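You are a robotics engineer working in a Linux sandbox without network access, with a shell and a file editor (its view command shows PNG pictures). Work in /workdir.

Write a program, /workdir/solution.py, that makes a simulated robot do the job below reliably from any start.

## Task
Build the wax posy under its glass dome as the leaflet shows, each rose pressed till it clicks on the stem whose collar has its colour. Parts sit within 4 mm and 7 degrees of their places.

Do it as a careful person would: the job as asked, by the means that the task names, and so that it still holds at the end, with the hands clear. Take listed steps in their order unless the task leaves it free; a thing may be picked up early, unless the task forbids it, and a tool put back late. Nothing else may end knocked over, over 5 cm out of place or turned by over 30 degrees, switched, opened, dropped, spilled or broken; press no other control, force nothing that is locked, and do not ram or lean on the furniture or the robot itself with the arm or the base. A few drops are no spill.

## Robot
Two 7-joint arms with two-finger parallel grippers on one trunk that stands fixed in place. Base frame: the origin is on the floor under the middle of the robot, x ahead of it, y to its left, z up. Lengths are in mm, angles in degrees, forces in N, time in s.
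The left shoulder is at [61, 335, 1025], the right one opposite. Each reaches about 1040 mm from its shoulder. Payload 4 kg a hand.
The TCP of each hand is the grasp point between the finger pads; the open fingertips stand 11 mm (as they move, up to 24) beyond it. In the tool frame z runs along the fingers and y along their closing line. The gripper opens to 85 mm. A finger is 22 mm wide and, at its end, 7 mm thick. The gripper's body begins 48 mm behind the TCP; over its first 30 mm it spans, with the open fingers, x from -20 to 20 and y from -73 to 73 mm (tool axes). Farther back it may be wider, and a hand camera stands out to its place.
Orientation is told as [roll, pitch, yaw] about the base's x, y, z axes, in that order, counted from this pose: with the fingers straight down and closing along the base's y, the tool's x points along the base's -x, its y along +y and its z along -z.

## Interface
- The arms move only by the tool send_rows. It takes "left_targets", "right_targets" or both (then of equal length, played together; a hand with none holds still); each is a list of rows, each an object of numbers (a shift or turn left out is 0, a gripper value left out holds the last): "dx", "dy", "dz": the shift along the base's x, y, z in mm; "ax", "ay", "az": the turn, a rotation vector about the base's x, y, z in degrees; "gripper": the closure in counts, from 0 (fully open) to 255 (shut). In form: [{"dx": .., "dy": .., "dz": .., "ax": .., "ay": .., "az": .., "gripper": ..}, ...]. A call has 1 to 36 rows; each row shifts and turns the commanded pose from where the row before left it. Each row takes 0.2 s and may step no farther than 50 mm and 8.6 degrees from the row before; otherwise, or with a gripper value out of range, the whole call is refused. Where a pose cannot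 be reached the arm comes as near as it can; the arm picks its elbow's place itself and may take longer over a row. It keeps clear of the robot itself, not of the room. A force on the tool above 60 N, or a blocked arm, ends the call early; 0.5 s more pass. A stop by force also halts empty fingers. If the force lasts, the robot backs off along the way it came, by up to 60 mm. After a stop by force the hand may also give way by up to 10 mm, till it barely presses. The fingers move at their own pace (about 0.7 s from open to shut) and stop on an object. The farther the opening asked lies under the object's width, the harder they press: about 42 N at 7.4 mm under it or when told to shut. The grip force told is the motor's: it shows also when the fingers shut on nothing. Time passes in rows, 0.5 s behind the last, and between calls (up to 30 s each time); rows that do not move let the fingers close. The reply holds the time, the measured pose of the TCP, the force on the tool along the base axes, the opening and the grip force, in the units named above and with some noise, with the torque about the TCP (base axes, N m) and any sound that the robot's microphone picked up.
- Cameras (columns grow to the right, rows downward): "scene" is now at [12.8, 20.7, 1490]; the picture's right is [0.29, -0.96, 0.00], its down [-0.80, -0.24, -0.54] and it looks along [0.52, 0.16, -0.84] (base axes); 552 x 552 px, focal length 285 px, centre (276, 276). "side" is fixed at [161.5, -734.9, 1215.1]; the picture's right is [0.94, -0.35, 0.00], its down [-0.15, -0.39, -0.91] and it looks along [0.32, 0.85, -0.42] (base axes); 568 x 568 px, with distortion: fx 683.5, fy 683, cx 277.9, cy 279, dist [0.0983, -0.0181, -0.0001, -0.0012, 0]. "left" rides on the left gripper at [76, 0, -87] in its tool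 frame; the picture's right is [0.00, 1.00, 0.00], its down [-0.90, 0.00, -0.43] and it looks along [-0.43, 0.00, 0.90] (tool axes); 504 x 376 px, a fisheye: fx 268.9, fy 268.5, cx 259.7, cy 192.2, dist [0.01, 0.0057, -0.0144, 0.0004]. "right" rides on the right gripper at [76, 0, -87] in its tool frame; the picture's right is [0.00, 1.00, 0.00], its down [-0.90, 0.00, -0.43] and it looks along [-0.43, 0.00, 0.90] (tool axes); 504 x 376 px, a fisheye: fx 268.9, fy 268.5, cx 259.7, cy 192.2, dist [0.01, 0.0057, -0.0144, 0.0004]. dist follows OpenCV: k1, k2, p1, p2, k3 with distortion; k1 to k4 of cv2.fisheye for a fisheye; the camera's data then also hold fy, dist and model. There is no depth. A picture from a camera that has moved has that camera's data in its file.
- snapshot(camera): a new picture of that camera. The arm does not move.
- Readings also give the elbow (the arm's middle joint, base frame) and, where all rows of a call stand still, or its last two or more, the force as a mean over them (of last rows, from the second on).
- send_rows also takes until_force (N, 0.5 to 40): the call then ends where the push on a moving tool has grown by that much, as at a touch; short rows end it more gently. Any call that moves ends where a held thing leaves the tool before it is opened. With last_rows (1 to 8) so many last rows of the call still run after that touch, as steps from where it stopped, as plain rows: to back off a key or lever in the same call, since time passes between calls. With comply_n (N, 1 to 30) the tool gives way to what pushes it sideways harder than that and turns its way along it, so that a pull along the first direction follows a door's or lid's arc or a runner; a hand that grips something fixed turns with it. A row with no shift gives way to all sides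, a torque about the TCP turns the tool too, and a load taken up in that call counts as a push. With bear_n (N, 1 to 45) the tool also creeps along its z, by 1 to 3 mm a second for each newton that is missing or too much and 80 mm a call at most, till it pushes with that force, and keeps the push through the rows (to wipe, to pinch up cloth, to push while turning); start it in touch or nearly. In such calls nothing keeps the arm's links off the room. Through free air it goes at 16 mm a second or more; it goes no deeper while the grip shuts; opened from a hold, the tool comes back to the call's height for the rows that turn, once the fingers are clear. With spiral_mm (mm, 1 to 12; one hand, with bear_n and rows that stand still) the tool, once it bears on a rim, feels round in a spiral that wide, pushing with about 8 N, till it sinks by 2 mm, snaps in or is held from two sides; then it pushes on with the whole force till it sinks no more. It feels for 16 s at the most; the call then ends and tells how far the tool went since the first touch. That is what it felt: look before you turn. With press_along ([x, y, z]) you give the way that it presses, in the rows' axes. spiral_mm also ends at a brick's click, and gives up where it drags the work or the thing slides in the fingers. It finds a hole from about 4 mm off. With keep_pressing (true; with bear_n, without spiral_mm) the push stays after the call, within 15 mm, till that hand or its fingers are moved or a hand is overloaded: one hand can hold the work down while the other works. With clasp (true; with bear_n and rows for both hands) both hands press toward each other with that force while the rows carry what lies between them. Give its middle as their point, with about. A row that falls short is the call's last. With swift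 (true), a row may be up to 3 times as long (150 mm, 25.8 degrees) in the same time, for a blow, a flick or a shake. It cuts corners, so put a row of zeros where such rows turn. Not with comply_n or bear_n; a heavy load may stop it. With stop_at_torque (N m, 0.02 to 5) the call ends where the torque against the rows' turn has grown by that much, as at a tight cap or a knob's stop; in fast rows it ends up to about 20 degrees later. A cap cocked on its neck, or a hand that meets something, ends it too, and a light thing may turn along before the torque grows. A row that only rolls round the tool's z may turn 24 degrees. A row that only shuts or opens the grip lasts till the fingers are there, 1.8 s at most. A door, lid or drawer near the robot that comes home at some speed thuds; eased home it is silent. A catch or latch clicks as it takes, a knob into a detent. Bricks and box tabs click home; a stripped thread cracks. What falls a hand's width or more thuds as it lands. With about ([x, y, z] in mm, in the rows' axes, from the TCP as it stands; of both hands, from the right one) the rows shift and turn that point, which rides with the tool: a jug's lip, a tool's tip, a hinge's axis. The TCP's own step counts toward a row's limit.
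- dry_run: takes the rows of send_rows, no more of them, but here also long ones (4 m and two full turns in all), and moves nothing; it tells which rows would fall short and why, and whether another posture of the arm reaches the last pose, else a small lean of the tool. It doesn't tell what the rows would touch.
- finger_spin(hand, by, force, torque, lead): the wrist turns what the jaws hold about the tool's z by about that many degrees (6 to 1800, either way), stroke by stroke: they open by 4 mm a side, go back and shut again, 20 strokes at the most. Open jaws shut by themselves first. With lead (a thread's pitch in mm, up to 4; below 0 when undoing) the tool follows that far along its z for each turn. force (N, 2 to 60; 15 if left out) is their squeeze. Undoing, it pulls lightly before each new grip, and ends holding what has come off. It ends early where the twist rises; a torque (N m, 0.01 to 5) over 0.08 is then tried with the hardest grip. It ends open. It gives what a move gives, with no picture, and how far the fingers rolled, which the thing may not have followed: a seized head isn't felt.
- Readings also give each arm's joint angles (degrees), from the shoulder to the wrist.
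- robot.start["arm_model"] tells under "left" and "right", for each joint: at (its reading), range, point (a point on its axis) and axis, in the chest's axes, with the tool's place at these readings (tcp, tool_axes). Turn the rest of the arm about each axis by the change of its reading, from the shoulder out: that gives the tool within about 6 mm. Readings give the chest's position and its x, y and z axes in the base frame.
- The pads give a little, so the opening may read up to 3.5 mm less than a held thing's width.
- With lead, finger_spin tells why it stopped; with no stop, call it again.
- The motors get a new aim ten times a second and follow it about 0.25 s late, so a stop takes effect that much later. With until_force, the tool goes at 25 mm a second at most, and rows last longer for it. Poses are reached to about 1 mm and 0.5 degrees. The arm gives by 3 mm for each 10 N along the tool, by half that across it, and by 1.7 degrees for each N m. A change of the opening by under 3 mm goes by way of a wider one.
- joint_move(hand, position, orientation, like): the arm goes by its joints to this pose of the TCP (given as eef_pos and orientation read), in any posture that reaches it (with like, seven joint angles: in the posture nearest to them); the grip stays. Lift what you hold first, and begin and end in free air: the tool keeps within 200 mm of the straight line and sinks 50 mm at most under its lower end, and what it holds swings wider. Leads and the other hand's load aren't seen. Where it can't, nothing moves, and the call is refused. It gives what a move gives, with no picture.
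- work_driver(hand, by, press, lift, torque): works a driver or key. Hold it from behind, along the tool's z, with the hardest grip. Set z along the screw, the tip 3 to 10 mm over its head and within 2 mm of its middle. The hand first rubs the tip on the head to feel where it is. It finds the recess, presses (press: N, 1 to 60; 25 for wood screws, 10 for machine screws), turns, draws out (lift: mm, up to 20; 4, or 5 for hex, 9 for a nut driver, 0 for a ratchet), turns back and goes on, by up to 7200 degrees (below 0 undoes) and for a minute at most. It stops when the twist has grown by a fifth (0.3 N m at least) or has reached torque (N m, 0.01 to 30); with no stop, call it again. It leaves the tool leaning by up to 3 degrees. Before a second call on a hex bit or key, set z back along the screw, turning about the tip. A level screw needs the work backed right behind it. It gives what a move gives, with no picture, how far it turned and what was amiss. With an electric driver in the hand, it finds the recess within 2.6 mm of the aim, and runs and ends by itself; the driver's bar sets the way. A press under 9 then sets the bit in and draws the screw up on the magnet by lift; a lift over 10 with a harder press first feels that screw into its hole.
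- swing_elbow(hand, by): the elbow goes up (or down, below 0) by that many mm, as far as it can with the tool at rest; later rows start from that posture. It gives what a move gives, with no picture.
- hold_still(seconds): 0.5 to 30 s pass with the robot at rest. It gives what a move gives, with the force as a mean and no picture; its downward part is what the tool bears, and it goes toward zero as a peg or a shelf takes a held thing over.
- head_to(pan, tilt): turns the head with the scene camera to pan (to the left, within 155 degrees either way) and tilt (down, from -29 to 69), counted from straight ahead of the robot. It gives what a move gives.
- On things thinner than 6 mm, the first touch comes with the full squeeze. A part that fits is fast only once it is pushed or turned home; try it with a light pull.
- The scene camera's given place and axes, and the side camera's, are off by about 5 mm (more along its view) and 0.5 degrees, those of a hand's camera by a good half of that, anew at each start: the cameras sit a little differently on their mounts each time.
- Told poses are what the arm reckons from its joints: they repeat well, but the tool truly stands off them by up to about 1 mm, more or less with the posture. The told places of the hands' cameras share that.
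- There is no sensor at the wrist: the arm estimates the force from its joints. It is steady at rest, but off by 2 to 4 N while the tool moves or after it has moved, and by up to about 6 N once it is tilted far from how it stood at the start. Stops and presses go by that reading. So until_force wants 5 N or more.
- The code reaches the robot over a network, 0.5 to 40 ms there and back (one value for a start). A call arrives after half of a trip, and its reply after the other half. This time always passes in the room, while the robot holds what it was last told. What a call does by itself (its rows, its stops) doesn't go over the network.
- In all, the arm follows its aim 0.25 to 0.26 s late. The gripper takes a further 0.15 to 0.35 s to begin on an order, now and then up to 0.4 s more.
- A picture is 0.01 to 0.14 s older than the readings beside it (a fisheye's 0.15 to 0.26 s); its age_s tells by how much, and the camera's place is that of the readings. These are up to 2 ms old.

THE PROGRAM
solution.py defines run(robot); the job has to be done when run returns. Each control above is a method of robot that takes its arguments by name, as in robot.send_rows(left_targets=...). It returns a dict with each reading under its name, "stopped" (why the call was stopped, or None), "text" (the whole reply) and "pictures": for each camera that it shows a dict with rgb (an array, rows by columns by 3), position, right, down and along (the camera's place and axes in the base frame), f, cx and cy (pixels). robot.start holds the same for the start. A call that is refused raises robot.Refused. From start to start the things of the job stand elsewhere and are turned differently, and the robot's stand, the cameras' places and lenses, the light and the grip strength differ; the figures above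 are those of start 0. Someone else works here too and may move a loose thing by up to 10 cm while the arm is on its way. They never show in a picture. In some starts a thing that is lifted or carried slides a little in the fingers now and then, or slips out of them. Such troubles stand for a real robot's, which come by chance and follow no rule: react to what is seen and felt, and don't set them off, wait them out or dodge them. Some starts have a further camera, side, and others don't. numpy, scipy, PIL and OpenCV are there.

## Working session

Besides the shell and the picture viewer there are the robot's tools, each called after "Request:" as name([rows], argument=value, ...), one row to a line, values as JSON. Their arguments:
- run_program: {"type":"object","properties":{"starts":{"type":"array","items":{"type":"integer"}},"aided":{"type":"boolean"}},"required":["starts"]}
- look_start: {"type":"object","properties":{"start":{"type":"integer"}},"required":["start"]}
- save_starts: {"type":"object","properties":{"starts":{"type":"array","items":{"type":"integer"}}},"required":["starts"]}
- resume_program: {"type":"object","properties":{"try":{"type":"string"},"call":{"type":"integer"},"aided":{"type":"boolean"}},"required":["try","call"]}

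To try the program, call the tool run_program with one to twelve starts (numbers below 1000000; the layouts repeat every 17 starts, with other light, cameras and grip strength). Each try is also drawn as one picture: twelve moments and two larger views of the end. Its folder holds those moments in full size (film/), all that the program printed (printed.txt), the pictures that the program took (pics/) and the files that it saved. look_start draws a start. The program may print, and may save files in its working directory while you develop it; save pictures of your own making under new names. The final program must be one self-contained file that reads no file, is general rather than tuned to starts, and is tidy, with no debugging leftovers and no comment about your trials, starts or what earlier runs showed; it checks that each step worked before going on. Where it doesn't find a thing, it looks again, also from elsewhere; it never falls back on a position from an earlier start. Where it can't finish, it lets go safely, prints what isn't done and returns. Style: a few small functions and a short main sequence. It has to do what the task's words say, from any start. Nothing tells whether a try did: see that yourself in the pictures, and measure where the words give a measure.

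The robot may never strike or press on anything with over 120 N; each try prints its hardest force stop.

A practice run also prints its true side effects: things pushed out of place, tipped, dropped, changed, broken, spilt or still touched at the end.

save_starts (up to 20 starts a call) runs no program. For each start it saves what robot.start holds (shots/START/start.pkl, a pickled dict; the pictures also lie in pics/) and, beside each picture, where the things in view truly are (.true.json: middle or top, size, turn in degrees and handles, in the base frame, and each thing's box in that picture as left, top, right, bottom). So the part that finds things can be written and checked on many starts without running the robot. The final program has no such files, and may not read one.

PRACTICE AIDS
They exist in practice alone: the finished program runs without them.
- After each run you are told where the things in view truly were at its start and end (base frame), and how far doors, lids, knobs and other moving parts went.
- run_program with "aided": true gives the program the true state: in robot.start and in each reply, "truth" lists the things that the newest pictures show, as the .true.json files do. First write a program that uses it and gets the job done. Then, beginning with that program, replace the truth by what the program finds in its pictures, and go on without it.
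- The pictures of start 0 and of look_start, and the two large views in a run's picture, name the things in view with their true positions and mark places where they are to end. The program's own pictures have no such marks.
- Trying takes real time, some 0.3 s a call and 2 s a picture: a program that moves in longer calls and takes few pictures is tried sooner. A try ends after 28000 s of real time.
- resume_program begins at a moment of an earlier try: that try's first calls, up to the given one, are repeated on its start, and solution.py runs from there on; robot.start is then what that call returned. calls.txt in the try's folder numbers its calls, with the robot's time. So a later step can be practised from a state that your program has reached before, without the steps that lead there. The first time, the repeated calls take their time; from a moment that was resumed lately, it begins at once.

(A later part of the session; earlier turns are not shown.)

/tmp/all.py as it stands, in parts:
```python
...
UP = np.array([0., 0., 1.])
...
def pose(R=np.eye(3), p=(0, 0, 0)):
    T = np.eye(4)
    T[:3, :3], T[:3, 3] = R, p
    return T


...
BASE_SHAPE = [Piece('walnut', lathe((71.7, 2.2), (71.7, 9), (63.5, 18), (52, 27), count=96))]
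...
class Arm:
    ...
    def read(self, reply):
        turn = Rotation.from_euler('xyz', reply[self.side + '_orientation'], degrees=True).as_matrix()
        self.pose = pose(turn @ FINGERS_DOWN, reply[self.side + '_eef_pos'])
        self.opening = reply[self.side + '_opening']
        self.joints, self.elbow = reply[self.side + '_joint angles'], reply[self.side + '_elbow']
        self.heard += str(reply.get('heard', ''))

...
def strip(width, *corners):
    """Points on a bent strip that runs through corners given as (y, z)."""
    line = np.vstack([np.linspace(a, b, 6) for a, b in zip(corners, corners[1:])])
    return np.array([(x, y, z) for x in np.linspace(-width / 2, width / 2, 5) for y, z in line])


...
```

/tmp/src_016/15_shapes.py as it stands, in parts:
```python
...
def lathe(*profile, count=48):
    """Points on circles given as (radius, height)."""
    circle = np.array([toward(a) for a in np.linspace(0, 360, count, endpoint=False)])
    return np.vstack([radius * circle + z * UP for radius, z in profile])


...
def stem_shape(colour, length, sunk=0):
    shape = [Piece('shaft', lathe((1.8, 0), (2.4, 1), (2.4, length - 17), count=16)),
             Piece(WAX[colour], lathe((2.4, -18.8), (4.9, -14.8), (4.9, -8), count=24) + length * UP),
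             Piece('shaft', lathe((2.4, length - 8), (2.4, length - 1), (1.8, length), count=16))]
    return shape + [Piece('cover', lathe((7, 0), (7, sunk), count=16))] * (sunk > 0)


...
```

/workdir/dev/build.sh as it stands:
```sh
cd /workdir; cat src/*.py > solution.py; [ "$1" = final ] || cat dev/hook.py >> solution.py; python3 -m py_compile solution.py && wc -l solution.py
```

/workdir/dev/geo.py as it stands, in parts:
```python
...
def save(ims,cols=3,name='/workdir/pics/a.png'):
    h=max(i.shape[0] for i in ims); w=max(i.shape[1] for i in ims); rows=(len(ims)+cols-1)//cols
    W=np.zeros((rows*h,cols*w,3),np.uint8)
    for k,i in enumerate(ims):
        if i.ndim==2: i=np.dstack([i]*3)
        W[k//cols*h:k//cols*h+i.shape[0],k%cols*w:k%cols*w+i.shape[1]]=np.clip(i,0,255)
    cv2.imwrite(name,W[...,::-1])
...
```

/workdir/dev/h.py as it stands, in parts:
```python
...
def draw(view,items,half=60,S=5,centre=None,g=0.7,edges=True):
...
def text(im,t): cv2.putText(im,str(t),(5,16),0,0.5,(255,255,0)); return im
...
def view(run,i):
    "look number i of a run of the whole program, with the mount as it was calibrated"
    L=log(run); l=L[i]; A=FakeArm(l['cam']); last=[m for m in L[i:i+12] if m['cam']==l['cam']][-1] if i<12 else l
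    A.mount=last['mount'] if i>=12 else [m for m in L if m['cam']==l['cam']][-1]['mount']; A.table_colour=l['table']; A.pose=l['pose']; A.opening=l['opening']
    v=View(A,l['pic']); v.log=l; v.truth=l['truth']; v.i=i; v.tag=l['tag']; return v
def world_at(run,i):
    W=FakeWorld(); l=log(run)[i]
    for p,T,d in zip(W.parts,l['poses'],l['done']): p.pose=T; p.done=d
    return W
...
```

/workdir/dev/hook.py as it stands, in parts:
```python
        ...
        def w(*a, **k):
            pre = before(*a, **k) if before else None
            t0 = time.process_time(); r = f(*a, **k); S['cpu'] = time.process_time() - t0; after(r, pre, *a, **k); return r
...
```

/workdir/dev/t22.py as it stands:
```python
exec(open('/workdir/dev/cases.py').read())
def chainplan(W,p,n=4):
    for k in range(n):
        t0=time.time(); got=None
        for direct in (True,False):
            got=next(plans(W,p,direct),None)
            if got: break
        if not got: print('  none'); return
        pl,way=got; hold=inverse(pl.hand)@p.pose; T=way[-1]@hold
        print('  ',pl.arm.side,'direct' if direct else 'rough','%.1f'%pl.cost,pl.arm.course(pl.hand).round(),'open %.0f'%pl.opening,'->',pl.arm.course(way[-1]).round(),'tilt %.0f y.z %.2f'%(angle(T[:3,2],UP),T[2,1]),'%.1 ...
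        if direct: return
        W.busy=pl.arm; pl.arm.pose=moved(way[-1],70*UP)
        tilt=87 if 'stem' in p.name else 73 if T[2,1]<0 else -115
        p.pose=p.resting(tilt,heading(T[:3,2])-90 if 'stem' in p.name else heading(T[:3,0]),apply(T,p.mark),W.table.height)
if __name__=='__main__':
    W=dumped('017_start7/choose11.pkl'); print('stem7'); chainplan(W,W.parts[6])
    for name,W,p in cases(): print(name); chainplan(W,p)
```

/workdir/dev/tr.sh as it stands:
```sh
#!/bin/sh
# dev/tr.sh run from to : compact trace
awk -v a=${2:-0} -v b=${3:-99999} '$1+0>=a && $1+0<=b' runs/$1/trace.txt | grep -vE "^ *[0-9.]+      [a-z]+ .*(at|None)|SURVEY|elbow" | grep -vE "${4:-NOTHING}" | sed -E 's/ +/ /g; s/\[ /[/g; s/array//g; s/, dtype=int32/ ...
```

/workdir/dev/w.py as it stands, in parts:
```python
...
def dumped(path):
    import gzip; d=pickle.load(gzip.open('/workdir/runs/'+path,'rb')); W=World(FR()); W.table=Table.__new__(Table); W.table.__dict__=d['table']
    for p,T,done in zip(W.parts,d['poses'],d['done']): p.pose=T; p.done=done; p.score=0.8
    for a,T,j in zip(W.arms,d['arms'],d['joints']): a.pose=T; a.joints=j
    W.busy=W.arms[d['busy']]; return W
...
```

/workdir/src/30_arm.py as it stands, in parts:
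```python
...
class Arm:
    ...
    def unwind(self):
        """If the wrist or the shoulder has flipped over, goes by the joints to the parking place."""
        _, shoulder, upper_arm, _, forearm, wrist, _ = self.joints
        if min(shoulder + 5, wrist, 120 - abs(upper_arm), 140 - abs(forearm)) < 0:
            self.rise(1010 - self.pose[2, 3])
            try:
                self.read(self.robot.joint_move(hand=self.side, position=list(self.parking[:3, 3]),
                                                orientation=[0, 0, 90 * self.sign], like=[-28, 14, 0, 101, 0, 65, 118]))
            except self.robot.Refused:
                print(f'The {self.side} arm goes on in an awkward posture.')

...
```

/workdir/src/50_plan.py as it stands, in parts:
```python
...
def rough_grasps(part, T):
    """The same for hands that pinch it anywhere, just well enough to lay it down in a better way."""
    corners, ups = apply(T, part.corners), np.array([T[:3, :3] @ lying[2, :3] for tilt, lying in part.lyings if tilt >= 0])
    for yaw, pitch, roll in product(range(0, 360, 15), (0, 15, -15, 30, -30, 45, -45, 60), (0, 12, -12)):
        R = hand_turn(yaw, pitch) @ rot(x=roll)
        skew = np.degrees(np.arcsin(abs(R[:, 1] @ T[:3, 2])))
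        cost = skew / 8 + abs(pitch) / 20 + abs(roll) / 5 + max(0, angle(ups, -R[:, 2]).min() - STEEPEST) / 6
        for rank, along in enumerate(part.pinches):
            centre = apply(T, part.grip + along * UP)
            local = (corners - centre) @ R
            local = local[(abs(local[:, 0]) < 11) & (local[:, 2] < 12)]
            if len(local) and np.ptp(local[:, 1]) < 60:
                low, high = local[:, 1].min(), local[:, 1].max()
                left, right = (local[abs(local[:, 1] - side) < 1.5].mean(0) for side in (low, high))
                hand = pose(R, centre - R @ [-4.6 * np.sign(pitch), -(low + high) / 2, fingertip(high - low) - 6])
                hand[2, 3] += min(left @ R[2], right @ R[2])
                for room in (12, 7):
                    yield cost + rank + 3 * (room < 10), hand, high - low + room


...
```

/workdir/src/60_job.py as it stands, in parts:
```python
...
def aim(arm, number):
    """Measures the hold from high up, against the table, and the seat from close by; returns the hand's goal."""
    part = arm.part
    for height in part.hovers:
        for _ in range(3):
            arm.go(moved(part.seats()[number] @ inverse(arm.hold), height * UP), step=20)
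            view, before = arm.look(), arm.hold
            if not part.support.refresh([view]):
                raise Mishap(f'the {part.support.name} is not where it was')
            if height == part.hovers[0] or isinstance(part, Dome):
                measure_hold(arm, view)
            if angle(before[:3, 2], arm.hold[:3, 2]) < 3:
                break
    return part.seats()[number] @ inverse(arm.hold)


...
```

View /workdir/pics/a.png

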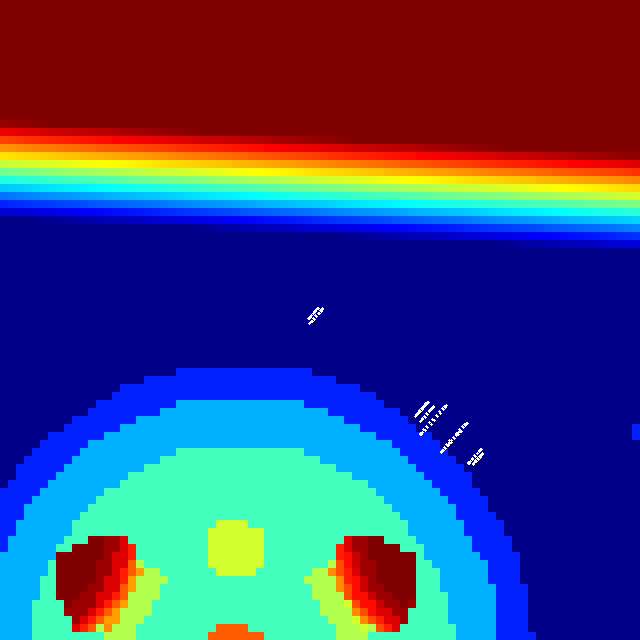

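```bash
cd /workdir && python3 - <<'E'
def sub(f,a,b):
    s=open(f).read(); assert s.count(a)==1,(f,a,s.count(a)); open(f,'w').write(s.replace(a,b))
sub('src/15_shapes.py',"lathe((1.8, 0), (2.4, 1), (2.4, length - 17), count=16)","lathe((1.8, 0), *((2.4, z) for z in np.linspace(1, length - 17, 6)), count=16)")
sub('src/50_plan.py',"cost = skew / 8 +","cost = skew / 5 +")
E
python3 - <<'E'
exec(open('/workdir/dev/t22.py').read().split("if __name__")[0])
W=dumped('017_start7/choose11.pkl'); chainplan(W,W.parts[6])
E
sh dev/build.sh; grep -E "PLAN|MISHAP|INSPECT|take (True|False)|laid" runs/017_start4/trace.txt | cut -c1-150 | sed -E 's/ +/ /g'| head -40; W=190 dev/tr.sh 017_start4 1085 1140 "still True"
```

```text
   right rough 22.8 [534.  72. 766.   0.   0. -15.] open 32 -> [ 330.  175.  768. -141.  -10.   -3.] tilt 87 y.z -0.96 5.8s
   left direct 7.4 [340. 223. 761.  90. -59.  -0.] open 23 -> [431. 111. 821.  75.  27.  -7.] tilt 0 y.z 0.00 0.0s
1469 solution.py
 78.0 PLAN 1 holder right direct cost 0.5 [372. 193.5 786.2 -39. 0. 0. ] open 29 lean 0 cpu 0.4
 111.0 take True opening 15.9 F [-0.8, -0.3, 0.6]
 142.1 INSPECT leaf score 0.95 at [ 649.1 -267.4 744. ] tilt 73 yaw -117 ERR [ 1.1 -0.4 1. ] true tilt 73 yaw -118.0 cpu 2
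 142.1 PLAN 2 leaf right ROUGH cost 1.8 [ 477.1 -253.5 768.5 -195. 3.9 14.5] open 36 lean 88 cpu 20.5
 179.8 take True opening 22.8 F [-0.5, -0.4, 0.9]
 184.6 MISHAP the leaf is no longer held send<go<travel (array([ 477.7, -254.1, 882.3, -196.3, 4.3, 14.1]), array([ 20, 36, 23, 91, -18, 69,
 281.6 INSPECT leaf score 0.92 at [ 517.3 -267.2 747.7] tilt 114 yaw 72 ERR [ 1.3 -0.2 -0.3] true tilt 115 yaw 72.0 cpu 2
 296.3 INSPECT leaf score 0.93 at [ 649. -267.6 744.3] tilt 73 yaw -118 ERR [ 1. -0.6 1.3] true tilt 73 yaw -118.0 cpu 2
 316.2 PLAN 3 leaf left ROUGH cost 4.0 [ 391.9 -209.9 768.2 90. 0. 0. ] open 36 lean 73 cpu 14.0
 331.5 take True opening 23.2 F [0.0, -0.8, 1.1]
 348.5 laid down [373.5 174.1 839.7 113.5 -0.1 -0.2]
 366.6 INSPECT leaf score 0.94 at [372.4 174.4 744.3] tilt 73 yaw 28 ERR [-1.6 2.4 1.3] true tilt 73 yaw 27.0 cpu 1
 375.7 PLAN 4 leaf right direct cost 9.6 [ 366.1 186.3 768.2 -242.1 -25.6 -13.6] open 36 lean 44 cpu 0.3
 392.6 take True opening 22.8 F [0.9, 0.9, 1.0]
 417.4 PLAN 5 leaf right ROUGH cost 13.8 [ 652.5 -273.9 769.7 -58.4 -6.7 -17.9] open 36 lean 92 cpu 10.5
 441.9 take True opening 4.4 F [0.0, 1.9, 4.9]
 467.0 laid down [ 403.4 182.4 842.5 -240.6 7.3 17.7]
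 488.5 INSPECT leaf score 0.93 at [410.9 179.7 744.3] tilt 73 yaw 53 ERR [-2.1 1.7 1.3] true tilt 73 yaw 53.0 cpu 2
 495.2 PLAN 6 leaf right direct cost 4.4 [ 393.6 192.6 763.8 -216.9 -27. -36. ] open 36 lean 28 cpu 0.1
 511.8 take True opening 22.8 F [0.6, 0.6, 1.7]
 541.6 PLAN 7 leaf left ROUGH cost 23.2 [ 497.1 -261.3 765.9 165. -7.8 -29. ] open 28 lean 144 cpu 4.4
 557.6 take True opening 15.2 F [0.5, -2.0, 1.5]
 577.0 laid down [327.4 215.9 838.2 243.4 26.3 -13.4]
 595.2 INSPECT leaf score 0.96 at [335.4 234.4 750.7] tilt 115 yaw 153 ERR [-1.6 1.4 2.7] true tilt 115 yaw 153.0 cpu 2
 595.2 PLAN 8 leaf left ROUGH cost 18.7 [321.2 208.6 763.2 240. 52. -30. ] open 27 lean 174 cpu 6.2
 620.6 take True opening 12.0 F [0.5, -0.5, 0.9]
 644.5 laid down [340.5 162.8 857.1 31.7 32.2 -50.5]
 660.1 INSPECT leaf score 0.93 at [348.8 169.1 744.3] tilt 73 yaw -57 ERR [-0.2 1.1 1.3] true tilt 73 yaw -57.0 cpu 1
 660.1 PLAN 9 leaf left direct cost 3.6 [365.3 179.7 764.9 32.7 -20. 31.1] open 36 lean 36 cpu 0.0
 675.1 take True opening 22.8 F [2.9, 0.5, 8.1]
 710.0 INSPECT yellow stem score 0.69 at [463.4 -62.8 772. ] tilt 0 ERR [-0.6 1.2 1. ] true tilt 0 yaw -97.0 cpu 2
 710.0 PLAN 10 yellow stem left direct cost 1.4 [467.9 -58.3 798.4 225. -14.1 14.1] open 23 lean 20 cpu 0.3
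 728.6 take True opening 9.6 F [-0.9, -0.7, 3.5]
 750.6 PLAN 11 red stem left direct cost 1.6 [ 456.2 -136.8 811.4 255. -19.3 5.2] open 23 lean 20 cpu 0.3
 765.6 take True opening 9.6 F [2.3, -1.3, 1.2]
 785.9 PLAN 12 pink stem left direct cost 0.4 [463.8 -98.9 824.4 225. -14.1 14.1] open 23 lean 20 cpu 0.3
 798.2 take True opening 9.6 F [-0.5, -2.1, 1.5]
 820.2 PLAN 13 white stem left direct cost 0.7 [ 452.6 -177.4 853.4 240. -17.3 10. ] open 23 lean 20 cpu 0.3
 832.8 take True opening 9.6 F [0.5, -0.3, 1.4]
 857.5 PLAN 14 yellow rose left direct cost 0.6 [ 303.1 -241.1 778.1 210. -10. 17.3] open 51 lean 20 cpu 0.3
1086.2 look 137 aim<put [446. 51.9 925.3 -29.7 -9.8 -17.2] j [29 45 -48 80 53 77 62]
1086.2 refresh holder share 0.44 presence 0.50 moved [0.4 0.2 -0.2] at [450.6 49.6 773.8] tilt 0 yaw -1 ERR [0.6 0.6 -0.2] tt 0 yaw -92.0
1086.2 refresh white stem share 0.73 presence 0.74 moved [0.1 0.2 0.1] at [450.6 49.7 812.3] tilt 0 ERR [0.6 0.7 0.3] tt 0 yaw -84.0
1090.5 reply {'heard': 'snap'}
1091.3 feel left 2.5 of 8 xy [-0.4 -0.8] snap F [0.9, 0.7, 0.7]
1094.2 look 138 put [446.5 50.8 931.7 -30.4 -10. -17.1] j [29 45 -49 80 53 78 62]
1094.2 refresh white rose share 0.65 presence 0.67 moved [-0.2 -1.6 1.3] at [450.1 47.8 870.9] tilt 1 ERR [-0.9 0.8 0.9] tt 1 yaw -100.0
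1099.7 PLAN 22 dome left direct cost 1.8 [454. 348.1 930.2 105. -0. -0. ] open 35 lean 0 cpu 0.3
1106.0 look 139 take [454.6 348.2 999.7 105. 0.1 -0.3] j [5 14 9 99 -2 66 80]
1108.8 look 140 take [454.4 348.7 965.9 105. -0.1 0.2] j [4 16 9 102 -3 61 81]
1112.3 take True opening 22.0 F [-1.1, -0.8, 0.9]
1119.5 look 141 aim<put [450.3 50.5 1097.6 105. 0.3 -0. ] j [35 23 -1 67 0 89 39]
1119.5 refresh base share 0.62 presence 0.27 moved [0.5 2.5 -0.2] at [450.6 52.6 754.3] tilt 0 ERR [0.6 2.6 1.3] tt 0 yaw -90.0
1119.5 hold share 0.89 moved [1.4 -1. -0.4] [-0.4 -0.4 -0. ] at [451.1 50. 1000.8] tilt 1 ERR [1.1 -0. 1.8] tt 0 yaw -127.0
1122.7 look 142 aim<put [450.3 53.9 968.7 105. -0.2 -0.1] j [33 26 -2 86 0 66 39]
1122.7 refresh base share 0.45 presence 0.10 moved [0.1 -1. -0.2] at [450.8 51.6 754.1] tilt 0 ERR [0.8 1.6 1.1] tt 0 yaw -90.0
1122.7 hold share 0.74 moved [0.6 -0. -0.3] [-0. -0.1 0. ] at [451.4 52.1 872.2] tilt 0 ERR [1.4 0.1 1.2] tt 0 yaw -127.0
1129.4 feel left 1.9 of 9 xy [0.1 -0.3] F [1.0, -2.2, 2.7]
1133.2 look 143 put [449.2 53.6 986.6 105. -0.7 -0.7] j [34 24 0 85 0 68 39]
1133.2 refresh dome share 0.66 presence 0.62 moved [1.1 -0.3 0.6] at [452. 51. 850.4] tilt 0 ERR [1. 1. 1.4] tt 0 yaw -127.0
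```

```bash
cd /workdir && cat > /tmp/a.py <<'E'
exec(open('/workdir/dev/w.py').read())
ims=[]
for run,ii in (('017_start4',(141,142)),('015_start14',None)):
    L=log(run)
    ii=ii or [i for i,l in enumerate(L) if l['tag'].startswith('aim') and l['part']==13][:2]
    for i in ii:
        v=view(run,i); W=world_at(run,i+1); l=v.log
        ims.append(draw(v,[(BASE_SHAPE,W.base.pose)],half=80,S=3.5,centre=W.base.pose[:3,3]+10*UP,g=0.6))
save(ims,2)
E
python3 /tmp/a.py
```

```text
(no output)
```

View /workdir/pics/a.png

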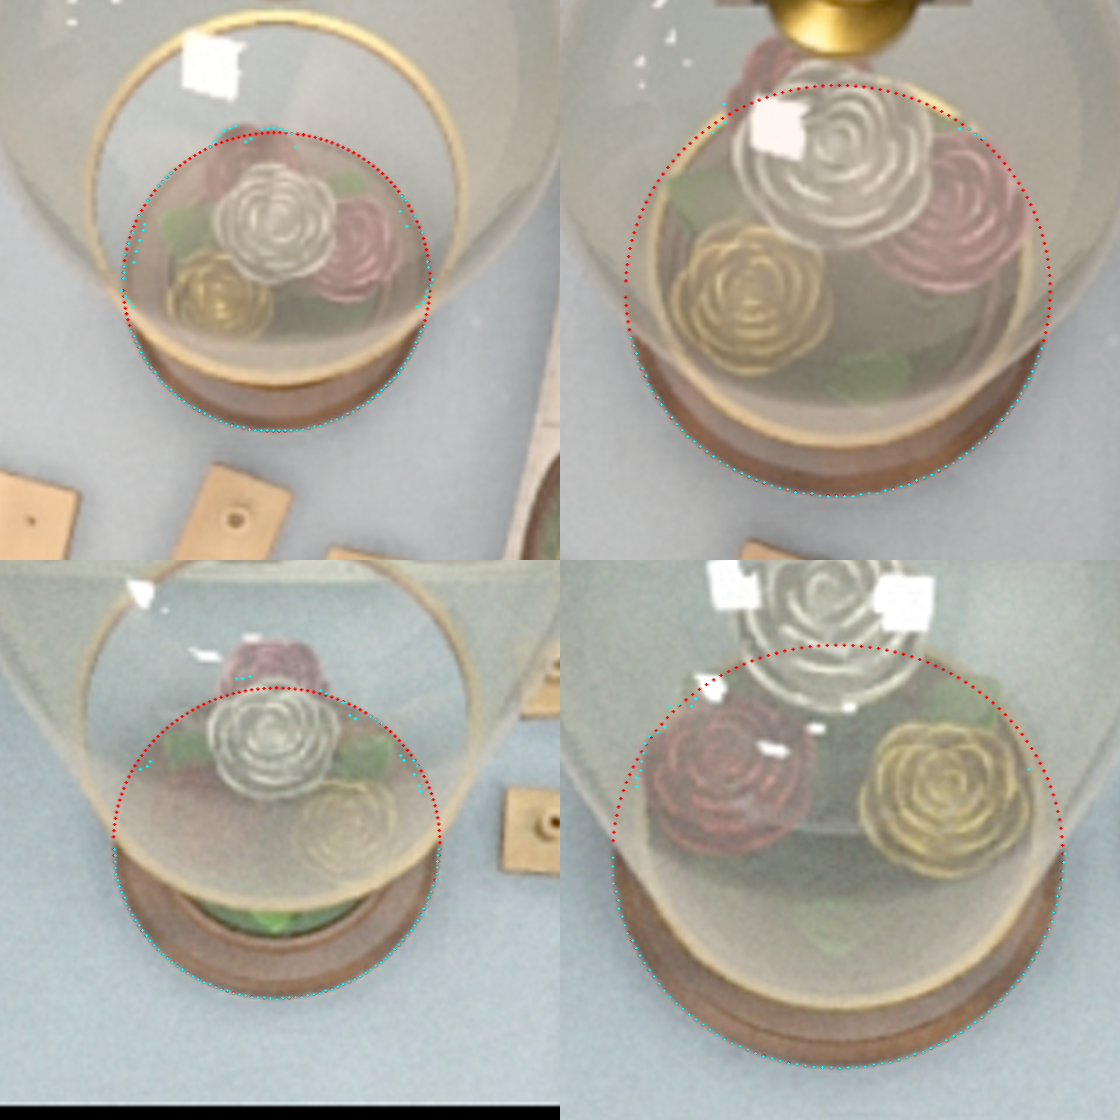

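```bash
cd /workdir && sed -i 's/if height == part.hovers\[0\] or isinstance(part, Dome):/if height == part.hovers[0]:/' src/60_job.py && sh dev/build.sh && cat > dev/sum.sh <<'E'
#!/bin/sh
# dev/sum.sh run... : only what is out of the ordinary
for r in "$@"; do echo "== $r"; python3 - $r <<'P'
import sys,re
out=[]; 
for l in open('/workdir/runs/%s/trace.txt'%sys.argv[1]):
    l=re.sub(r' +',' ',l.strip()).replace('[ ','[').replace('array','').replace('true tilt','tt').replace(', dtype=int32','')
    m=re.search(r'feel left (\S+) of (\d+)',l)
    odd=any(k in l for k in('MISHAP','ROUGH','take False','still False','slid True','REFUSED','joint_move','Traceback','Error')) or 'None' in l and 'reply' not in l and 'at' not in l.split()
    if m and (float(m[1])>int(m[2])-4.5 and 'snap' not in l or m[2]=='8' and 'snap' not in l): odd=True
    if odd: out.append(l[:150])
print('\n'.join(out))
P
done
E
chmod +x dev/sum.sh
```

```text
1469 solution.py
```

Request:
run_program(starts=[3,7,9,6], aided=true)

```text
start 3: the program ran to its end; ended at 1222 s after 1048 calls; force stops 0; side effects: po leaf on the floor; picture: runs/018_start3/film.png
truly, at the start (base frame, mm): green stem holder middle [446.0, 239.0, 756.0], turned 47.0 degrees; short stem middle [614.0, -61.0, 771.0], turned -90.0 degrees; medium stem middle [614.0, -141.0, 777.0], turned -90.0 degrees; long stem middle [614.0, -101.0, 784.0], turned -90.0 degrees; tall stem middle [615.0, -181.0, 798.0], turned -90.0 degrees; wax leaf middle [470.0, 35.0, 743.0], turned 117.0 degrees; wax leaf middle [478.0, 141.0, 743.0], turned -11.0 degrees; wax leaf middle [809.0, -286.0, 740.0], turned -174.0 degrees; glass dome middle [629.0, 332.0, 831.0], turned -141.0 degrees; yellow wax rose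 middle [464.0, -110.0, 767.0], turned 133.0 degrees; red wax rose middle [535.0, -249.0, 757.0], turned -126.0 degrees; pink wax rose middle [601.0, -262.0, 757.0], turned 174.0 degrees; white wax rose middle [679.0, -256.0, 757.0], turned -69.0 degrees; rose rest middle [518.0, -132.0, 749.0], turned -92.0 degrees; stem rest middle [614.0, -121.0, 752.0], turned -90.0 degrees; leaf rest middle [675.0, -135.0, 751.0], turned -90.0 degrees
truly, at the end (base frame, mm): green stem holder middle [600.0, 49.0, 774.0], turned 30.0 degrees; short stem middle [614.0, -61.0, 771.0], turned -90.0 degrees; medium stem middle [614.0, -141.0, 777.0], turned -90.0 degrees; long stem middle [614.0, -101.0, 784.0], turned -90.0 degrees; tall stem middle [615.0, -181.0, 798.0], turned -90.0 degrees; wax leaf middle [620.0, 15.0, 787.0], turned -150.0 degrees; wax leaf middle [620.0, 84.0, 787.0], turned -30.0 degrees; wax leaf middle [698.0, -350.0, 8.0], turned 62.0 degrees; glass dome middle [629.0, 332.0, 831.0], turned -141.0 degrees; yellow wax rose middle [464.0, -110.0, 767.0], turned 133.0 degrees; red wax rose middle [535.0, -249.0, 757.0], turned -126.0 degrees; pink wax rose middle [601.0, -262.0, 757.0], turned 174.0 degrees; white wax rose middle [679.0, -256.0, 757.0], turned -69.0 degrees; red collar middle [480.0, 570.0, 747.0], turned -76.0 degrees; stem rest middle [614.0, -121.0, 752.0], turned -90.0 degrees; rose rest middle [518.0, -132.0, 749.0], turned -92.0 degrees
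Starting over, as the right arm fell short.
Starting over, as the leaf is not found.
Starting over, as the leaf is not found.
Starting over, as the leaf is not found.
Starting over, as the leaf is not found.
ABORTED
t=1222

start 7: the program ran to its end; ended at 1801 s after 1410 calls; force stops 0; side effects: none; picture: runs/018_start7/film.png
truly, at the start (base frame, mm): green stem holder middle [343.0, 327.0, 756.0], turned 86.0 degrees; short stem middle [449.0, -34.0, 771.0], turned -90.0 degrees; medium stem middle [449.0, -114.0, 777.0], turned -90.0 degrees; long stem middle [449.0, -74.0, 784.0], turned -90.0 degrees; tall stem middle [449.0, -154.0, 798.0], turned -90.0 degrees; wax leaf middle [289.0, 96.0, 743.0], turned 116.0 degrees; wax leaf middle [514.0, -75.0, 755.0], turned 12.0 degrees; wax leaf middle [591.0, -215.0, 743.0], turned 114.0 degrees; glass dome middle [494.0, 271.0, 831.0], turned -96.0 degrees; yellow wax rose middle [270.0, -1.0, 757.0], turned -105.0 degrees; red wax rose middle [338.0, 21.0, 757.0], turned -9.0 degrees; pink wax rose middle [429.0, -220.0, 757.0], turned 0.0 degrees; white wax rose middle [312.0, -196.0, 757.0], turned -42.0 degrees; leaflet middle [634.0, 70.0, 888.0], turned -90.0 degrees; stem rest middle [449.0, -94.0, 752.0], turned -90.0 degrees; walnut base middle [450.0, 100.0, 753.0], turned -90.0 degrees
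truly, at the end (base frame, mm): green stem holder middle [451.0, 100.0, 774.0], turned 30.0 degrees; short stem middle [449.0, -34.0, 771.0], turned -90.0 degrees; medium stem middle [449.0, -114.0, 777.0], turned -90.0 degrees; long stem middle [449.0, -74.0, 784.0], turned -90.0 degrees; tall stem middle [449.0, -154.0, 798.0], turned -90.0 degrees; wax leaf middle [470.0, 66.0, 788.0], turned -150.0 degrees; wax leaf middle [498.0, -77.0, 755.0], turned 20.0 degrees; wax leaf middle [348.0, 177.0, 743.0], turned 62.0 degrees; glass dome middle [494.0, 271.0, 831.0], turned -96.0 degrees; yellow wax rose middle [270.0, -1.0, 757.0], turned -105.0 degrees; red wax rose middle [338.0, 21.0, 757.0], turned -9.0 degrees; pink wax rose middle [429.0, -220.0, 757.0], turned 0.0 degrees; white wax rose middle [312.0, -196.0, 757.0], turned -42.0 degrees; brass wick pin middle [520.0, 617.0, 807.0], turned -90.0 degrees; black centring cap middle [425.0, 595.0, 748.0], turned -99.0 degrees; red collar middle [330.0, 620.0, 747.0], turned -76.0 degrees
ABORTED
t=1801

start 9: the program ran to its end; ended at 1576 s after 1386 calls; force stops 0; side effects: none; picture: runs/018_start9/film.png
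truly, at the start (base frame, mm): green stem holder middle [400.0, 186.0, 756.0], turned 69.0 degrees; short stem middle [562.0, -76.0, 771.0], turned -88.0 degrees; medium stem middle [565.0, -156.0, 777.0], turned -88.0 degrees; long stem middle [563.0, -116.0, 784.0], turned -88.0 degrees; tall stem middle [566.0, -196.0, 798.0], turned -88.0 degrees; wax leaf middle [657.0, -46.0, 743.0], turned -65.0 degrees; wax leaf middle [651.0, -100.0, 748.0], turned -28.0 degrees; wax leaf middle [623.0, -220.0, 747.0], turned 17.0 degrees; glass dome middle [558.0, 248.0, 831.0], turned 105.0 degrees; yellow wax rose middle [551.0, -274.0, 757.0], turned 39.0 degrees; red wax rose middle [454.0, -241.0, 757.0], turned 2.0 degrees; pink wax rose middle [390.0, -43.0, 757.0], turned 89.0 degrees; white wax rose middle [490.0, -68.0, 754.0], turned 39.0 degrees; stem rest middle [564.0, -136.0, 752.0], turned -88.0 degrees; rose rest middle [450.0, -140.0, 749.0], turned -90.0 degrees; leaf rest middle [625.0, -135.0, 751.0], turned -90.0 degrees
truly, at the end (base frame, mm): green stem holder middle [549.0, 51.0, 774.0], turned 31.0 degrees; short stem middle [535.0, 24.0, 785.0], turned -149.0 degrees; medium stem middle [534.0, 77.0, 792.0], turned -132.0 degrees; long stem middle [580.0, 51.0, 798.0], turned -76.0 degrees; tall stem middle [549.0, 50.0, 812.0], turned 60.0 degrees; wax leaf middle [510.0, 50.0, 787.0], turned 91.0 degrees; wax leaf middle [569.0, 85.0, 787.0], turned -29.0 degrees; wax leaf middle [570.0, 16.0, 787.0], turned -149.0 degrees; glass dome middle [550.0, 51.0, 849.0], turned 105.0 degrees; yellow wax rose middle [535.0, 23.0, 815.0], turned 38.0 degrees; red wax rose middle [533.0, 79.0, 828.0], turned -13.0 degrees; pink wax rose middle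 [582.0, 52.0, 841.0], turned -91.0 degrees; white wax rose middle [547.0, 49.0, 870.0], turned 31.0 degrees; red collar middle [430.0, 570.0, 747.0], turned -76.0 degrees; black centring cap middle [525.0, 545.0, 748.0], turned -99.0 degrees; brass wick pin middle [620.0, 567.0, 807.0], turned -90.0 degrees
Starting over, as the leaf is no longer held.
Starting over, as the right arm was stopped: stopped in row 11 (right hand): the held thing left the tool; the commanded pose is now the measured one.
Starting over, as the right arm was stopped: stopped in row 8 (right hand): the held thing left the tool; the commanded pose is now the measured one.
Starting over, as the white rose is no longer held.
The posy stands under its dome.
t=1576

start 6: the program ran to its end; ended at 754 s after 711 calls; force stops 0; side effects: none; picture: runs/018_start6/film.png
truly, at the start (base frame, mm): green stem holder middle [329.0, 318.0, 756.0], turned 56.0 degrees; short stem middle [456.0, -70.0, 771.0], turned -95.0 degrees; medium stem middle [449.0, -149.0, 777.0], turned -95.0 degrees; long stem middle [452.0, -109.0, 784.0], turned -95.0 degrees; tall stem middle [446.0, -189.0, 798.0], turned -95.0 degrees; wax leaf middle [533.0, -234.0, 743.0], turned 120.0 degrees; wax leaf middle [431.0, -257.0, 743.0], turned -145.0 degrees; wax leaf middle [509.0, -108.0, 748.0], turned 95.0 degrees; glass dome middle [478.0, 236.0, 831.0], turned -96.0 degrees; yellow wax rose middle [342.0, -272.0, 757.0], turned -20.0 degrees; red wax rose middle [330.0, 154.0, 757.0], turned 149.0 degrees; pink wax rose middle [488.0, -264.0, 757.0], turned -105.0 degrees; white wax rose middle [329.0, 54.0, 757.0], turned 146.0 degrees; leaflet middle [630.0, 59.0, 888.0],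 turned -90.0 degrees; stem rest middle [451.0, -129.0, 752.0], turned -95.0 degrees; leaf rest middle [525.0, -135.0, 751.0], turned -90.0 degrees
truly, at the end (base frame, mm): green stem holder middle [449.0, 50.0, 774.0], turned 31.0 degrees; short stem middle [435.0, 25.0, 785.0], turned -79.0 degrees; medium stem middle [435.0, 75.0, 791.0], turned 116.0 degrees; long stem middle [479.0, 52.0, 798.0], turned -109.0 degrees; tall stem middle [450.0, 51.0, 812.0], turned -92.0 degrees; wax leaf middle [410.0, 49.0, 787.0], turned 91.0 degrees; wax leaf middle [469.0, 16.0, 787.0], turned -149.0 degrees; wax leaf middle [469.0, 85.0, 787.0], turned -29.0 degrees; glass dome middle [449.0, 51.0, 849.0], turned -96.0 degrees; yellow wax rose middle [435.0, 25.0, 815.0], turned -79.0 degrees; red wax rose middle [435.0, 75.0, 828.0], turned 104.0 degrees; pink wax rose middle [479.0, 54.0, 841.0], turned -90.0 degrees; white wax rose middle [450.0, 52.0, 870.0], turned 160.0 degrees; brass wick pin middle [520.0, 567.0, 807.0], turned -90.0 degrees; black centring cap middle [425.0, 545.0, 748.0], turned -99.0 degrees; red collar middle [330.0, 570.0, 747.0], turned -76.0 degrees
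The posy stands under its dome.
t=754
```

```bash
cd /workdir; dev/sum.sh 018_start3 018_start9 018_start6; dev/sum.sh 018_start7 | head -20
```

```text
== 018_start3
259.5 PLAN 4 leaf right ROUGH cost 14.1 [804.4 -300.9 767.7 -108.2 25.3 -19.8] open 36 lean 49 cpu 4.3
276.9 take False opening 35.9 F [-1.9, 1.1, 0.2]
280.3 MISHAP the right arm fell short go<travel<look_from (([803.4, -303.4, 1083.5, -102.9, 26.6, -17.8]), ([-9, 63, 6, 1, -35, 99, 77]))
504.2 leaf 0.87 ODD None
504.2 MISHAP the leaf is not found install_one<install<<module> (([589.7, -274.6, 1002.8, -16.9, -5.7, -19.5]), ([2, 21, -11, 92, 18, 49, 140]))
743.8 leaf 0.87 ODD None
743.8 MISHAP the leaf is not found install_one<install<<module> (([589.4, -274. , 1001.4, -17.1, -6.2, -19.2]), ([0, 21, -15, 92, 21, 50, 137]))
988.1 leaf 0.87 ODD None
988.1 MISHAP the leaf is not found install_one<install<<module> (([589.6, -274. , 1001.5, -17. , -5.7, -19. ]), ([-4, 22, -22, 92, 24, 51, 135]))
1221.7 leaf 0.87 ODD None
1221.7 MISHAP the leaf is not found install_one<install<<module> (([590. , -274.2, 1002.3, -16.9, -5.7, -19.3]), ([-8, 23, -28, 92, 27, 52, 132]))
== 018_start9
188.9 PLAN 2 leaf right ROUGH cost 2.3 [620.5 -212.2 774.3 -75. 0. 0. ] open 36 lean 60 cpu 18.1
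322.4 PLAN 4 leaf left ROUGH cost 6.3 [659.9 -43.6 767.8 195. 7.8 -29. ] open 36 lean 103 cpu 11.8
346.1 MISHAP the leaf is no longer held send<go<travel (([668.8, 384.7, 870.6, 259.9, 29.7, -5.3]), ([34, 57, 53, 72, -15, 59, -73]))
442.6 PLAN 5 leaf right ROUGH cost 13.6 [654.5 -97.3 772. -131.8 29.8 -12. ] open 35 lean 116 cpu 9.8
572.9 PLAN 7 leaf left ROUGH cost 25.1 [687.5 362.4 766.2 210. 7.5 -13. ] open 29 lean 130 cpu 3.9
623.9 PLAN 8 leaf left ROUGH cost 19.3 [667.7 334.7 763. 90. -60. 0. ] open 27 lean 173 cpu 6.4
849.4 MISHAP the right arm was stopped: stopped in row 11 (right hand): the held thing left the tool; the commanded pose is now the measured one send<
918.4 PLAN 14 white stem right ROUGH cost 6.4 [612.2 -28.7 766.3 -120. 13. -7.5] open 17 lean 102 cpu 7.8
1021.8 MISHAP the right arm was stopped: stopped in row 8 (right hand): the held thing left the tool; the commanded pose is now the measured one send<
1205.5 feel left 9.7 of 8 xy [-0.2 0.6] steps [0.2 0.4 0.1] Fz [4 7 9]
1214.6 feel left 10.2 of 8 xy [0.6 0.5] steps [0.6 0.2 0.2] Fz [4 6 9]
1262.8 PLAN 20 white rose right ROUGH cost 1.2 [488.9 -60.5 775. -90. 0. 0. ] open 51 lean 60 cpu 4.2
1276.6 still False score 0.66/0.90 moved [0. 0. 0.] at [489.1 -68.3 754.6] tilt 60 ERR [-0.9 -0.3 0.6] tt 57 yaw 39.0
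1276.6 take False opening 50.8 F [0.8, -1.4, 0.5]
1303.9 PLAN 21 white rose left ROUGH cost 2.1 [489.4 -60.6 774.5 90. 0. 0. ] open 51 lean 60 cpu 4.2
1338.0 feel left -9.7 of 8 xy [0.4 -0.5] steps [2.8 2.1 2.8 2.3 2.5 2.9 2.1 2.2 2.9 3. 0.1] Fz [0 -1 3]
1405.9 feel left -4.1 of 8 xy [0.6 -1.3] steps [2.5 2.3 2.7 2.2 2.4 0.8 0.6 0.4] Fz [3 5 8]
1409.3 MISHAP the white rose is no longer held send<grip<insert (([549.7, 50.5, 895.9, -254.9, 3.5, 2.6]), ([42, 49, 16, 58, -17, 74, -101]))
== 018_start6
200.1 PLAN 3 leaf right ROUGH cost 1.5 [524.1 -237.3 767.8 -150. 0. 0. ] open 36 lean 73 cpu 15.6
312.0 PLAN 5 leaf right ROUGH cost 9.0 [493. -108.8 770.3 0. 0. 15. ] open 36 lean 100 cpu 7.5
660.2 still False score 0.68/1.01 moved [0. 0. 0.] at [329.2 53.1 757.4] tilt 0 ERR [0.2 -0.9 0.4] tt 0 yaw 146.0
660.2 take False opening 50.9 F [-2.5, -4.1, -1.6]
== 018_start7
193.9 PLAN 2 leaf right ROUGH cost 2.0 [282. 90.7 767.7 -150. 0. 0. ] open 36 lean 73 cpu 26.2
335.6 PLAN 4 leaf right ROUGH cost 1.8 [581.8 -219.3 767.7 -150. 0. 0. ] open 36 lean 73 cpu 14.9
418.7 PLAN 5 leaf right ROUGH cost 0.9 [338.8 181.5 767.7 -30. 0. 0. ] open 36 lean 73 cpu 16.3
498.4 PLAN 6 leaf right ROUGH cost 0.7 [337.5 181. 767.7 -30. 0. 0. ] open 36 lean 73 cpu 17.8
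584.2 PLAN 7 leaf right ROUGH cost 0.8 [337.7 181. 767.7 -30. 0. 0. ] open 36 lean 73 cpu 17.1
663.6 PLAN 8 leaf right ROUGH cost 0.7 [338.7 181.1 767.7 -30. 0. 0. ] open 36 lean 73 cpu 17.0
742.9 PLAN 9 leaf right ROUGH cost 0.7 [337.8 181.4 767.7 -30. 0. 0. ] open 36 lean 73 cpu 16.7
823.9 PLAN 10 leaf right ROUGH cost 0.7 [338.3 182.3 767.7 -30. 0. 0. ] open 36 lean 73 cpu 17.2
904.9 PLAN 11 leaf right ROUGH cost 0.7 [337.6 181.2 767.7 -30. 0. 0. ] open 36 lean 73 cpu 17.6
986.6 PLAN 12 leaf right ROUGH cost 0.8 [338.5 182.2 767.7 -30. 0. 0. ] open 36 lean 73 cpu 16.7
1071.2 PLAN 13 leaf right ROUGH cost 0.7 [337.7 181. 767.7 -30. 0. 0. ] open 36 lean 73 cpu 17.6
1156.6 PLAN 14 leaf right ROUGH cost 0.8 [337.8 181.4 767.7 -30. 0. 0. ] open 36 lean 73 cpu 17.6
1239.8 PLAN 15 leaf right ROUGH cost 0.7 [338.3 181. 767.7 -30. 0. 0. ] open 36 lean 73 cpu 17.0
1322.9 PLAN 16 leaf right ROUGH cost 0.8 [337.7 182.4 767.7 -30. 0. 0. ] open 36 lean 73 cpu 17.7
1406.4 PLAN 17 leaf right ROUGH cost 0.8 [337.6 182.3 767.7 -30. 0. 0. ] open 36 lean 73 cpu 17.5
1487.8 PLAN 18 leaf right ROUGH cost 0.8 [337.5 182.1 767.7 -30. 0. 0. ] open 36 lean 73 cpu 17.0
1571.6 PLAN 19 leaf right ROUGH cost 1.0 [338.7 182.2 767.7 -30. 0. 0. ] open 36 lean 73 cpu 17.6
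1654.9 PLAN 20 leaf right ROUGH cost 0.7 [338.2 180.7 767.7 -30. 0. 0. ] open 36 lean 73 cpu 17.6
1740.1 PLAN 21 leaf right ROUGH cost 0.9 [338.5 182.2 767.7 -30. 0. 0. ] open 36 lean 73 cpu 17.2
```

```bash
cd /workdir && W=200 dev/tr.sh 018_start3 255 285; W=260 dev/tr.sh 018_start7 400 440 "look|still"; cat > /tmp/a.py <<'E'
exec(open('/workdir/dev/w.py').read())
run='018_start3'; L=log(run); ims=[]
for i,l in enumerate(L):
    if 259<l['t']<280 or l['tag'].startswith('look_from<insp') and l['pose'][0,3]>700:
        v=view(run,i); W=world_at(run,min(i+1,len(L)-1)); p=[p for p in W.parts[2:5] if p.pose is not None and p.pose[0,3]>700][0]
        ims.append(text(draw(v,[(p.shape,p.pose)],half=70,S=3,centre=np.array([809,-286,742.]),edges=False),i))
save(ims,3)
E
python3 /tmp/a.py
```

```text
 259.5 PLAN 4 leaf right ROUGH cost 14.1 [804.4 -300.9 767.7 -108.2 25.3 -19.8] open 36 lean 49 cpu 4.3
 268.1 look 32 take [804.2 -301.2 837.7 -108.3 25. -20. ] j [-6 60 5 55 -40 54 101]
 268.1 still True score 0.92/0.87 moved [0.1 -2.5 -0. ] at [809. -291.1 743.1] tilt 73 yaw -175 ERR [0. -5.1 3.1] tt 79 yaw -174.0
 271.0 look 33 take [804.7 -304. 802.5 -103.1 27.5 -17.4] j [-8 65 3 50 -39 57 106]
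 271.0 still True score 0.89/0.87 moved [0.1 -0.5 -0. ] at [809.2 -291.6 743.1] tilt 73 yaw -175 ERR [0.2 -5.6 3.1] tt 79 yaw -174.0
 272.9 touch left 2.6
 275.6 reply {'heard': 'thud, thud, thud'}
 276.9 take False opening 35.9 F [-1.9, 1.1, 0.2]
 280.3 reply {'right hand out of reach, approached as far as the arm can': 'row 7 (row 7: joint 4 at its end (1 is at the shoulder); short by 30.0 mm and 0.0 degrees)'}
 280.3 MISHAP the right arm fell short go<travel<look_from (([803.4, -303.4, 1083.5, -102.9, 26.6, -17.8]), ([-9, 63, 6, 1, -35, 99, 77]))
 283.4 reply {'right hand out of reach, approached as far as the arm can': 'row 1 (row 1: joint 4 at its end (1 is at the shoulder); short by 11.0 mm and 0.0 degrees)'}
 410.9 INSPECT leaf score 0.92 at [346.2 177. 743.8] tilt 73 yaw 59 ERR [-0.8 -0. 0.8] tt 73 yaw 59.0 cpu 2
 418.7 dry right hand would fall short: row 5, 6, 7, 8 (row 5: the arm would meet the other arm; short by 12.0 mm and 2.0 degrees; another posture of the arm reaches the last pose)
 418.7 dry right hand would fall short: row 5, 6, 7, 8 (row 5: the arm would meet the other arm; short by 11.0 mm and 2.0 degrees; another posture of the arm reaches the last pose)
 418.7 dry right hand would fall short: row 5, 6, 7, 8 (row 5: the arm would meet the other arm; short by 12.0 mm and 2.0 degrees; another posture of the arm reaches the last pose)
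 418.7 dry right hand would fall short: row 5, 6, 7, 8 (row 5: the arm would meet the other arm; short by 11.0 mm and 2.0 degrees; another posture of the arm reaches the last pose)
 418.7 dry right hand would fall short: row 5, 6, 7, 8, 9 (row 5: the arm would meet the other arm; short by 23.0 mm and 4.0 degrees; another posture of the arm reaches the last pose)
 418.7 dry right hand would fall short: row 5, 6, 7, 8, 9 (row 5: the arm would meet the other arm; short by 21.0 mm and 4.0 degrees; another posture of the arm reaches the last pose)
 418.7 dry right hand would fall short: row 5, 6, 7, 8, 9 (row 5: the arm would meet the other arm; short by 21.0 mm and 4.0 degrees; another posture of the arm reaches the last pose)
 418.7 dry right hand would fall short: row 5, 6, 7, 8, 9 (row 5: the arm would meet the other arm; short by 23.0 mm and 4.0 degrees; another posture of the arm reaches the last pose)
 418.7 PLAN 5 leaf right ROUGH cost 0.9 [338.8 181.5 767.7 -30. 0. 0. ] open 36 lean 73 cpu 16.3
```

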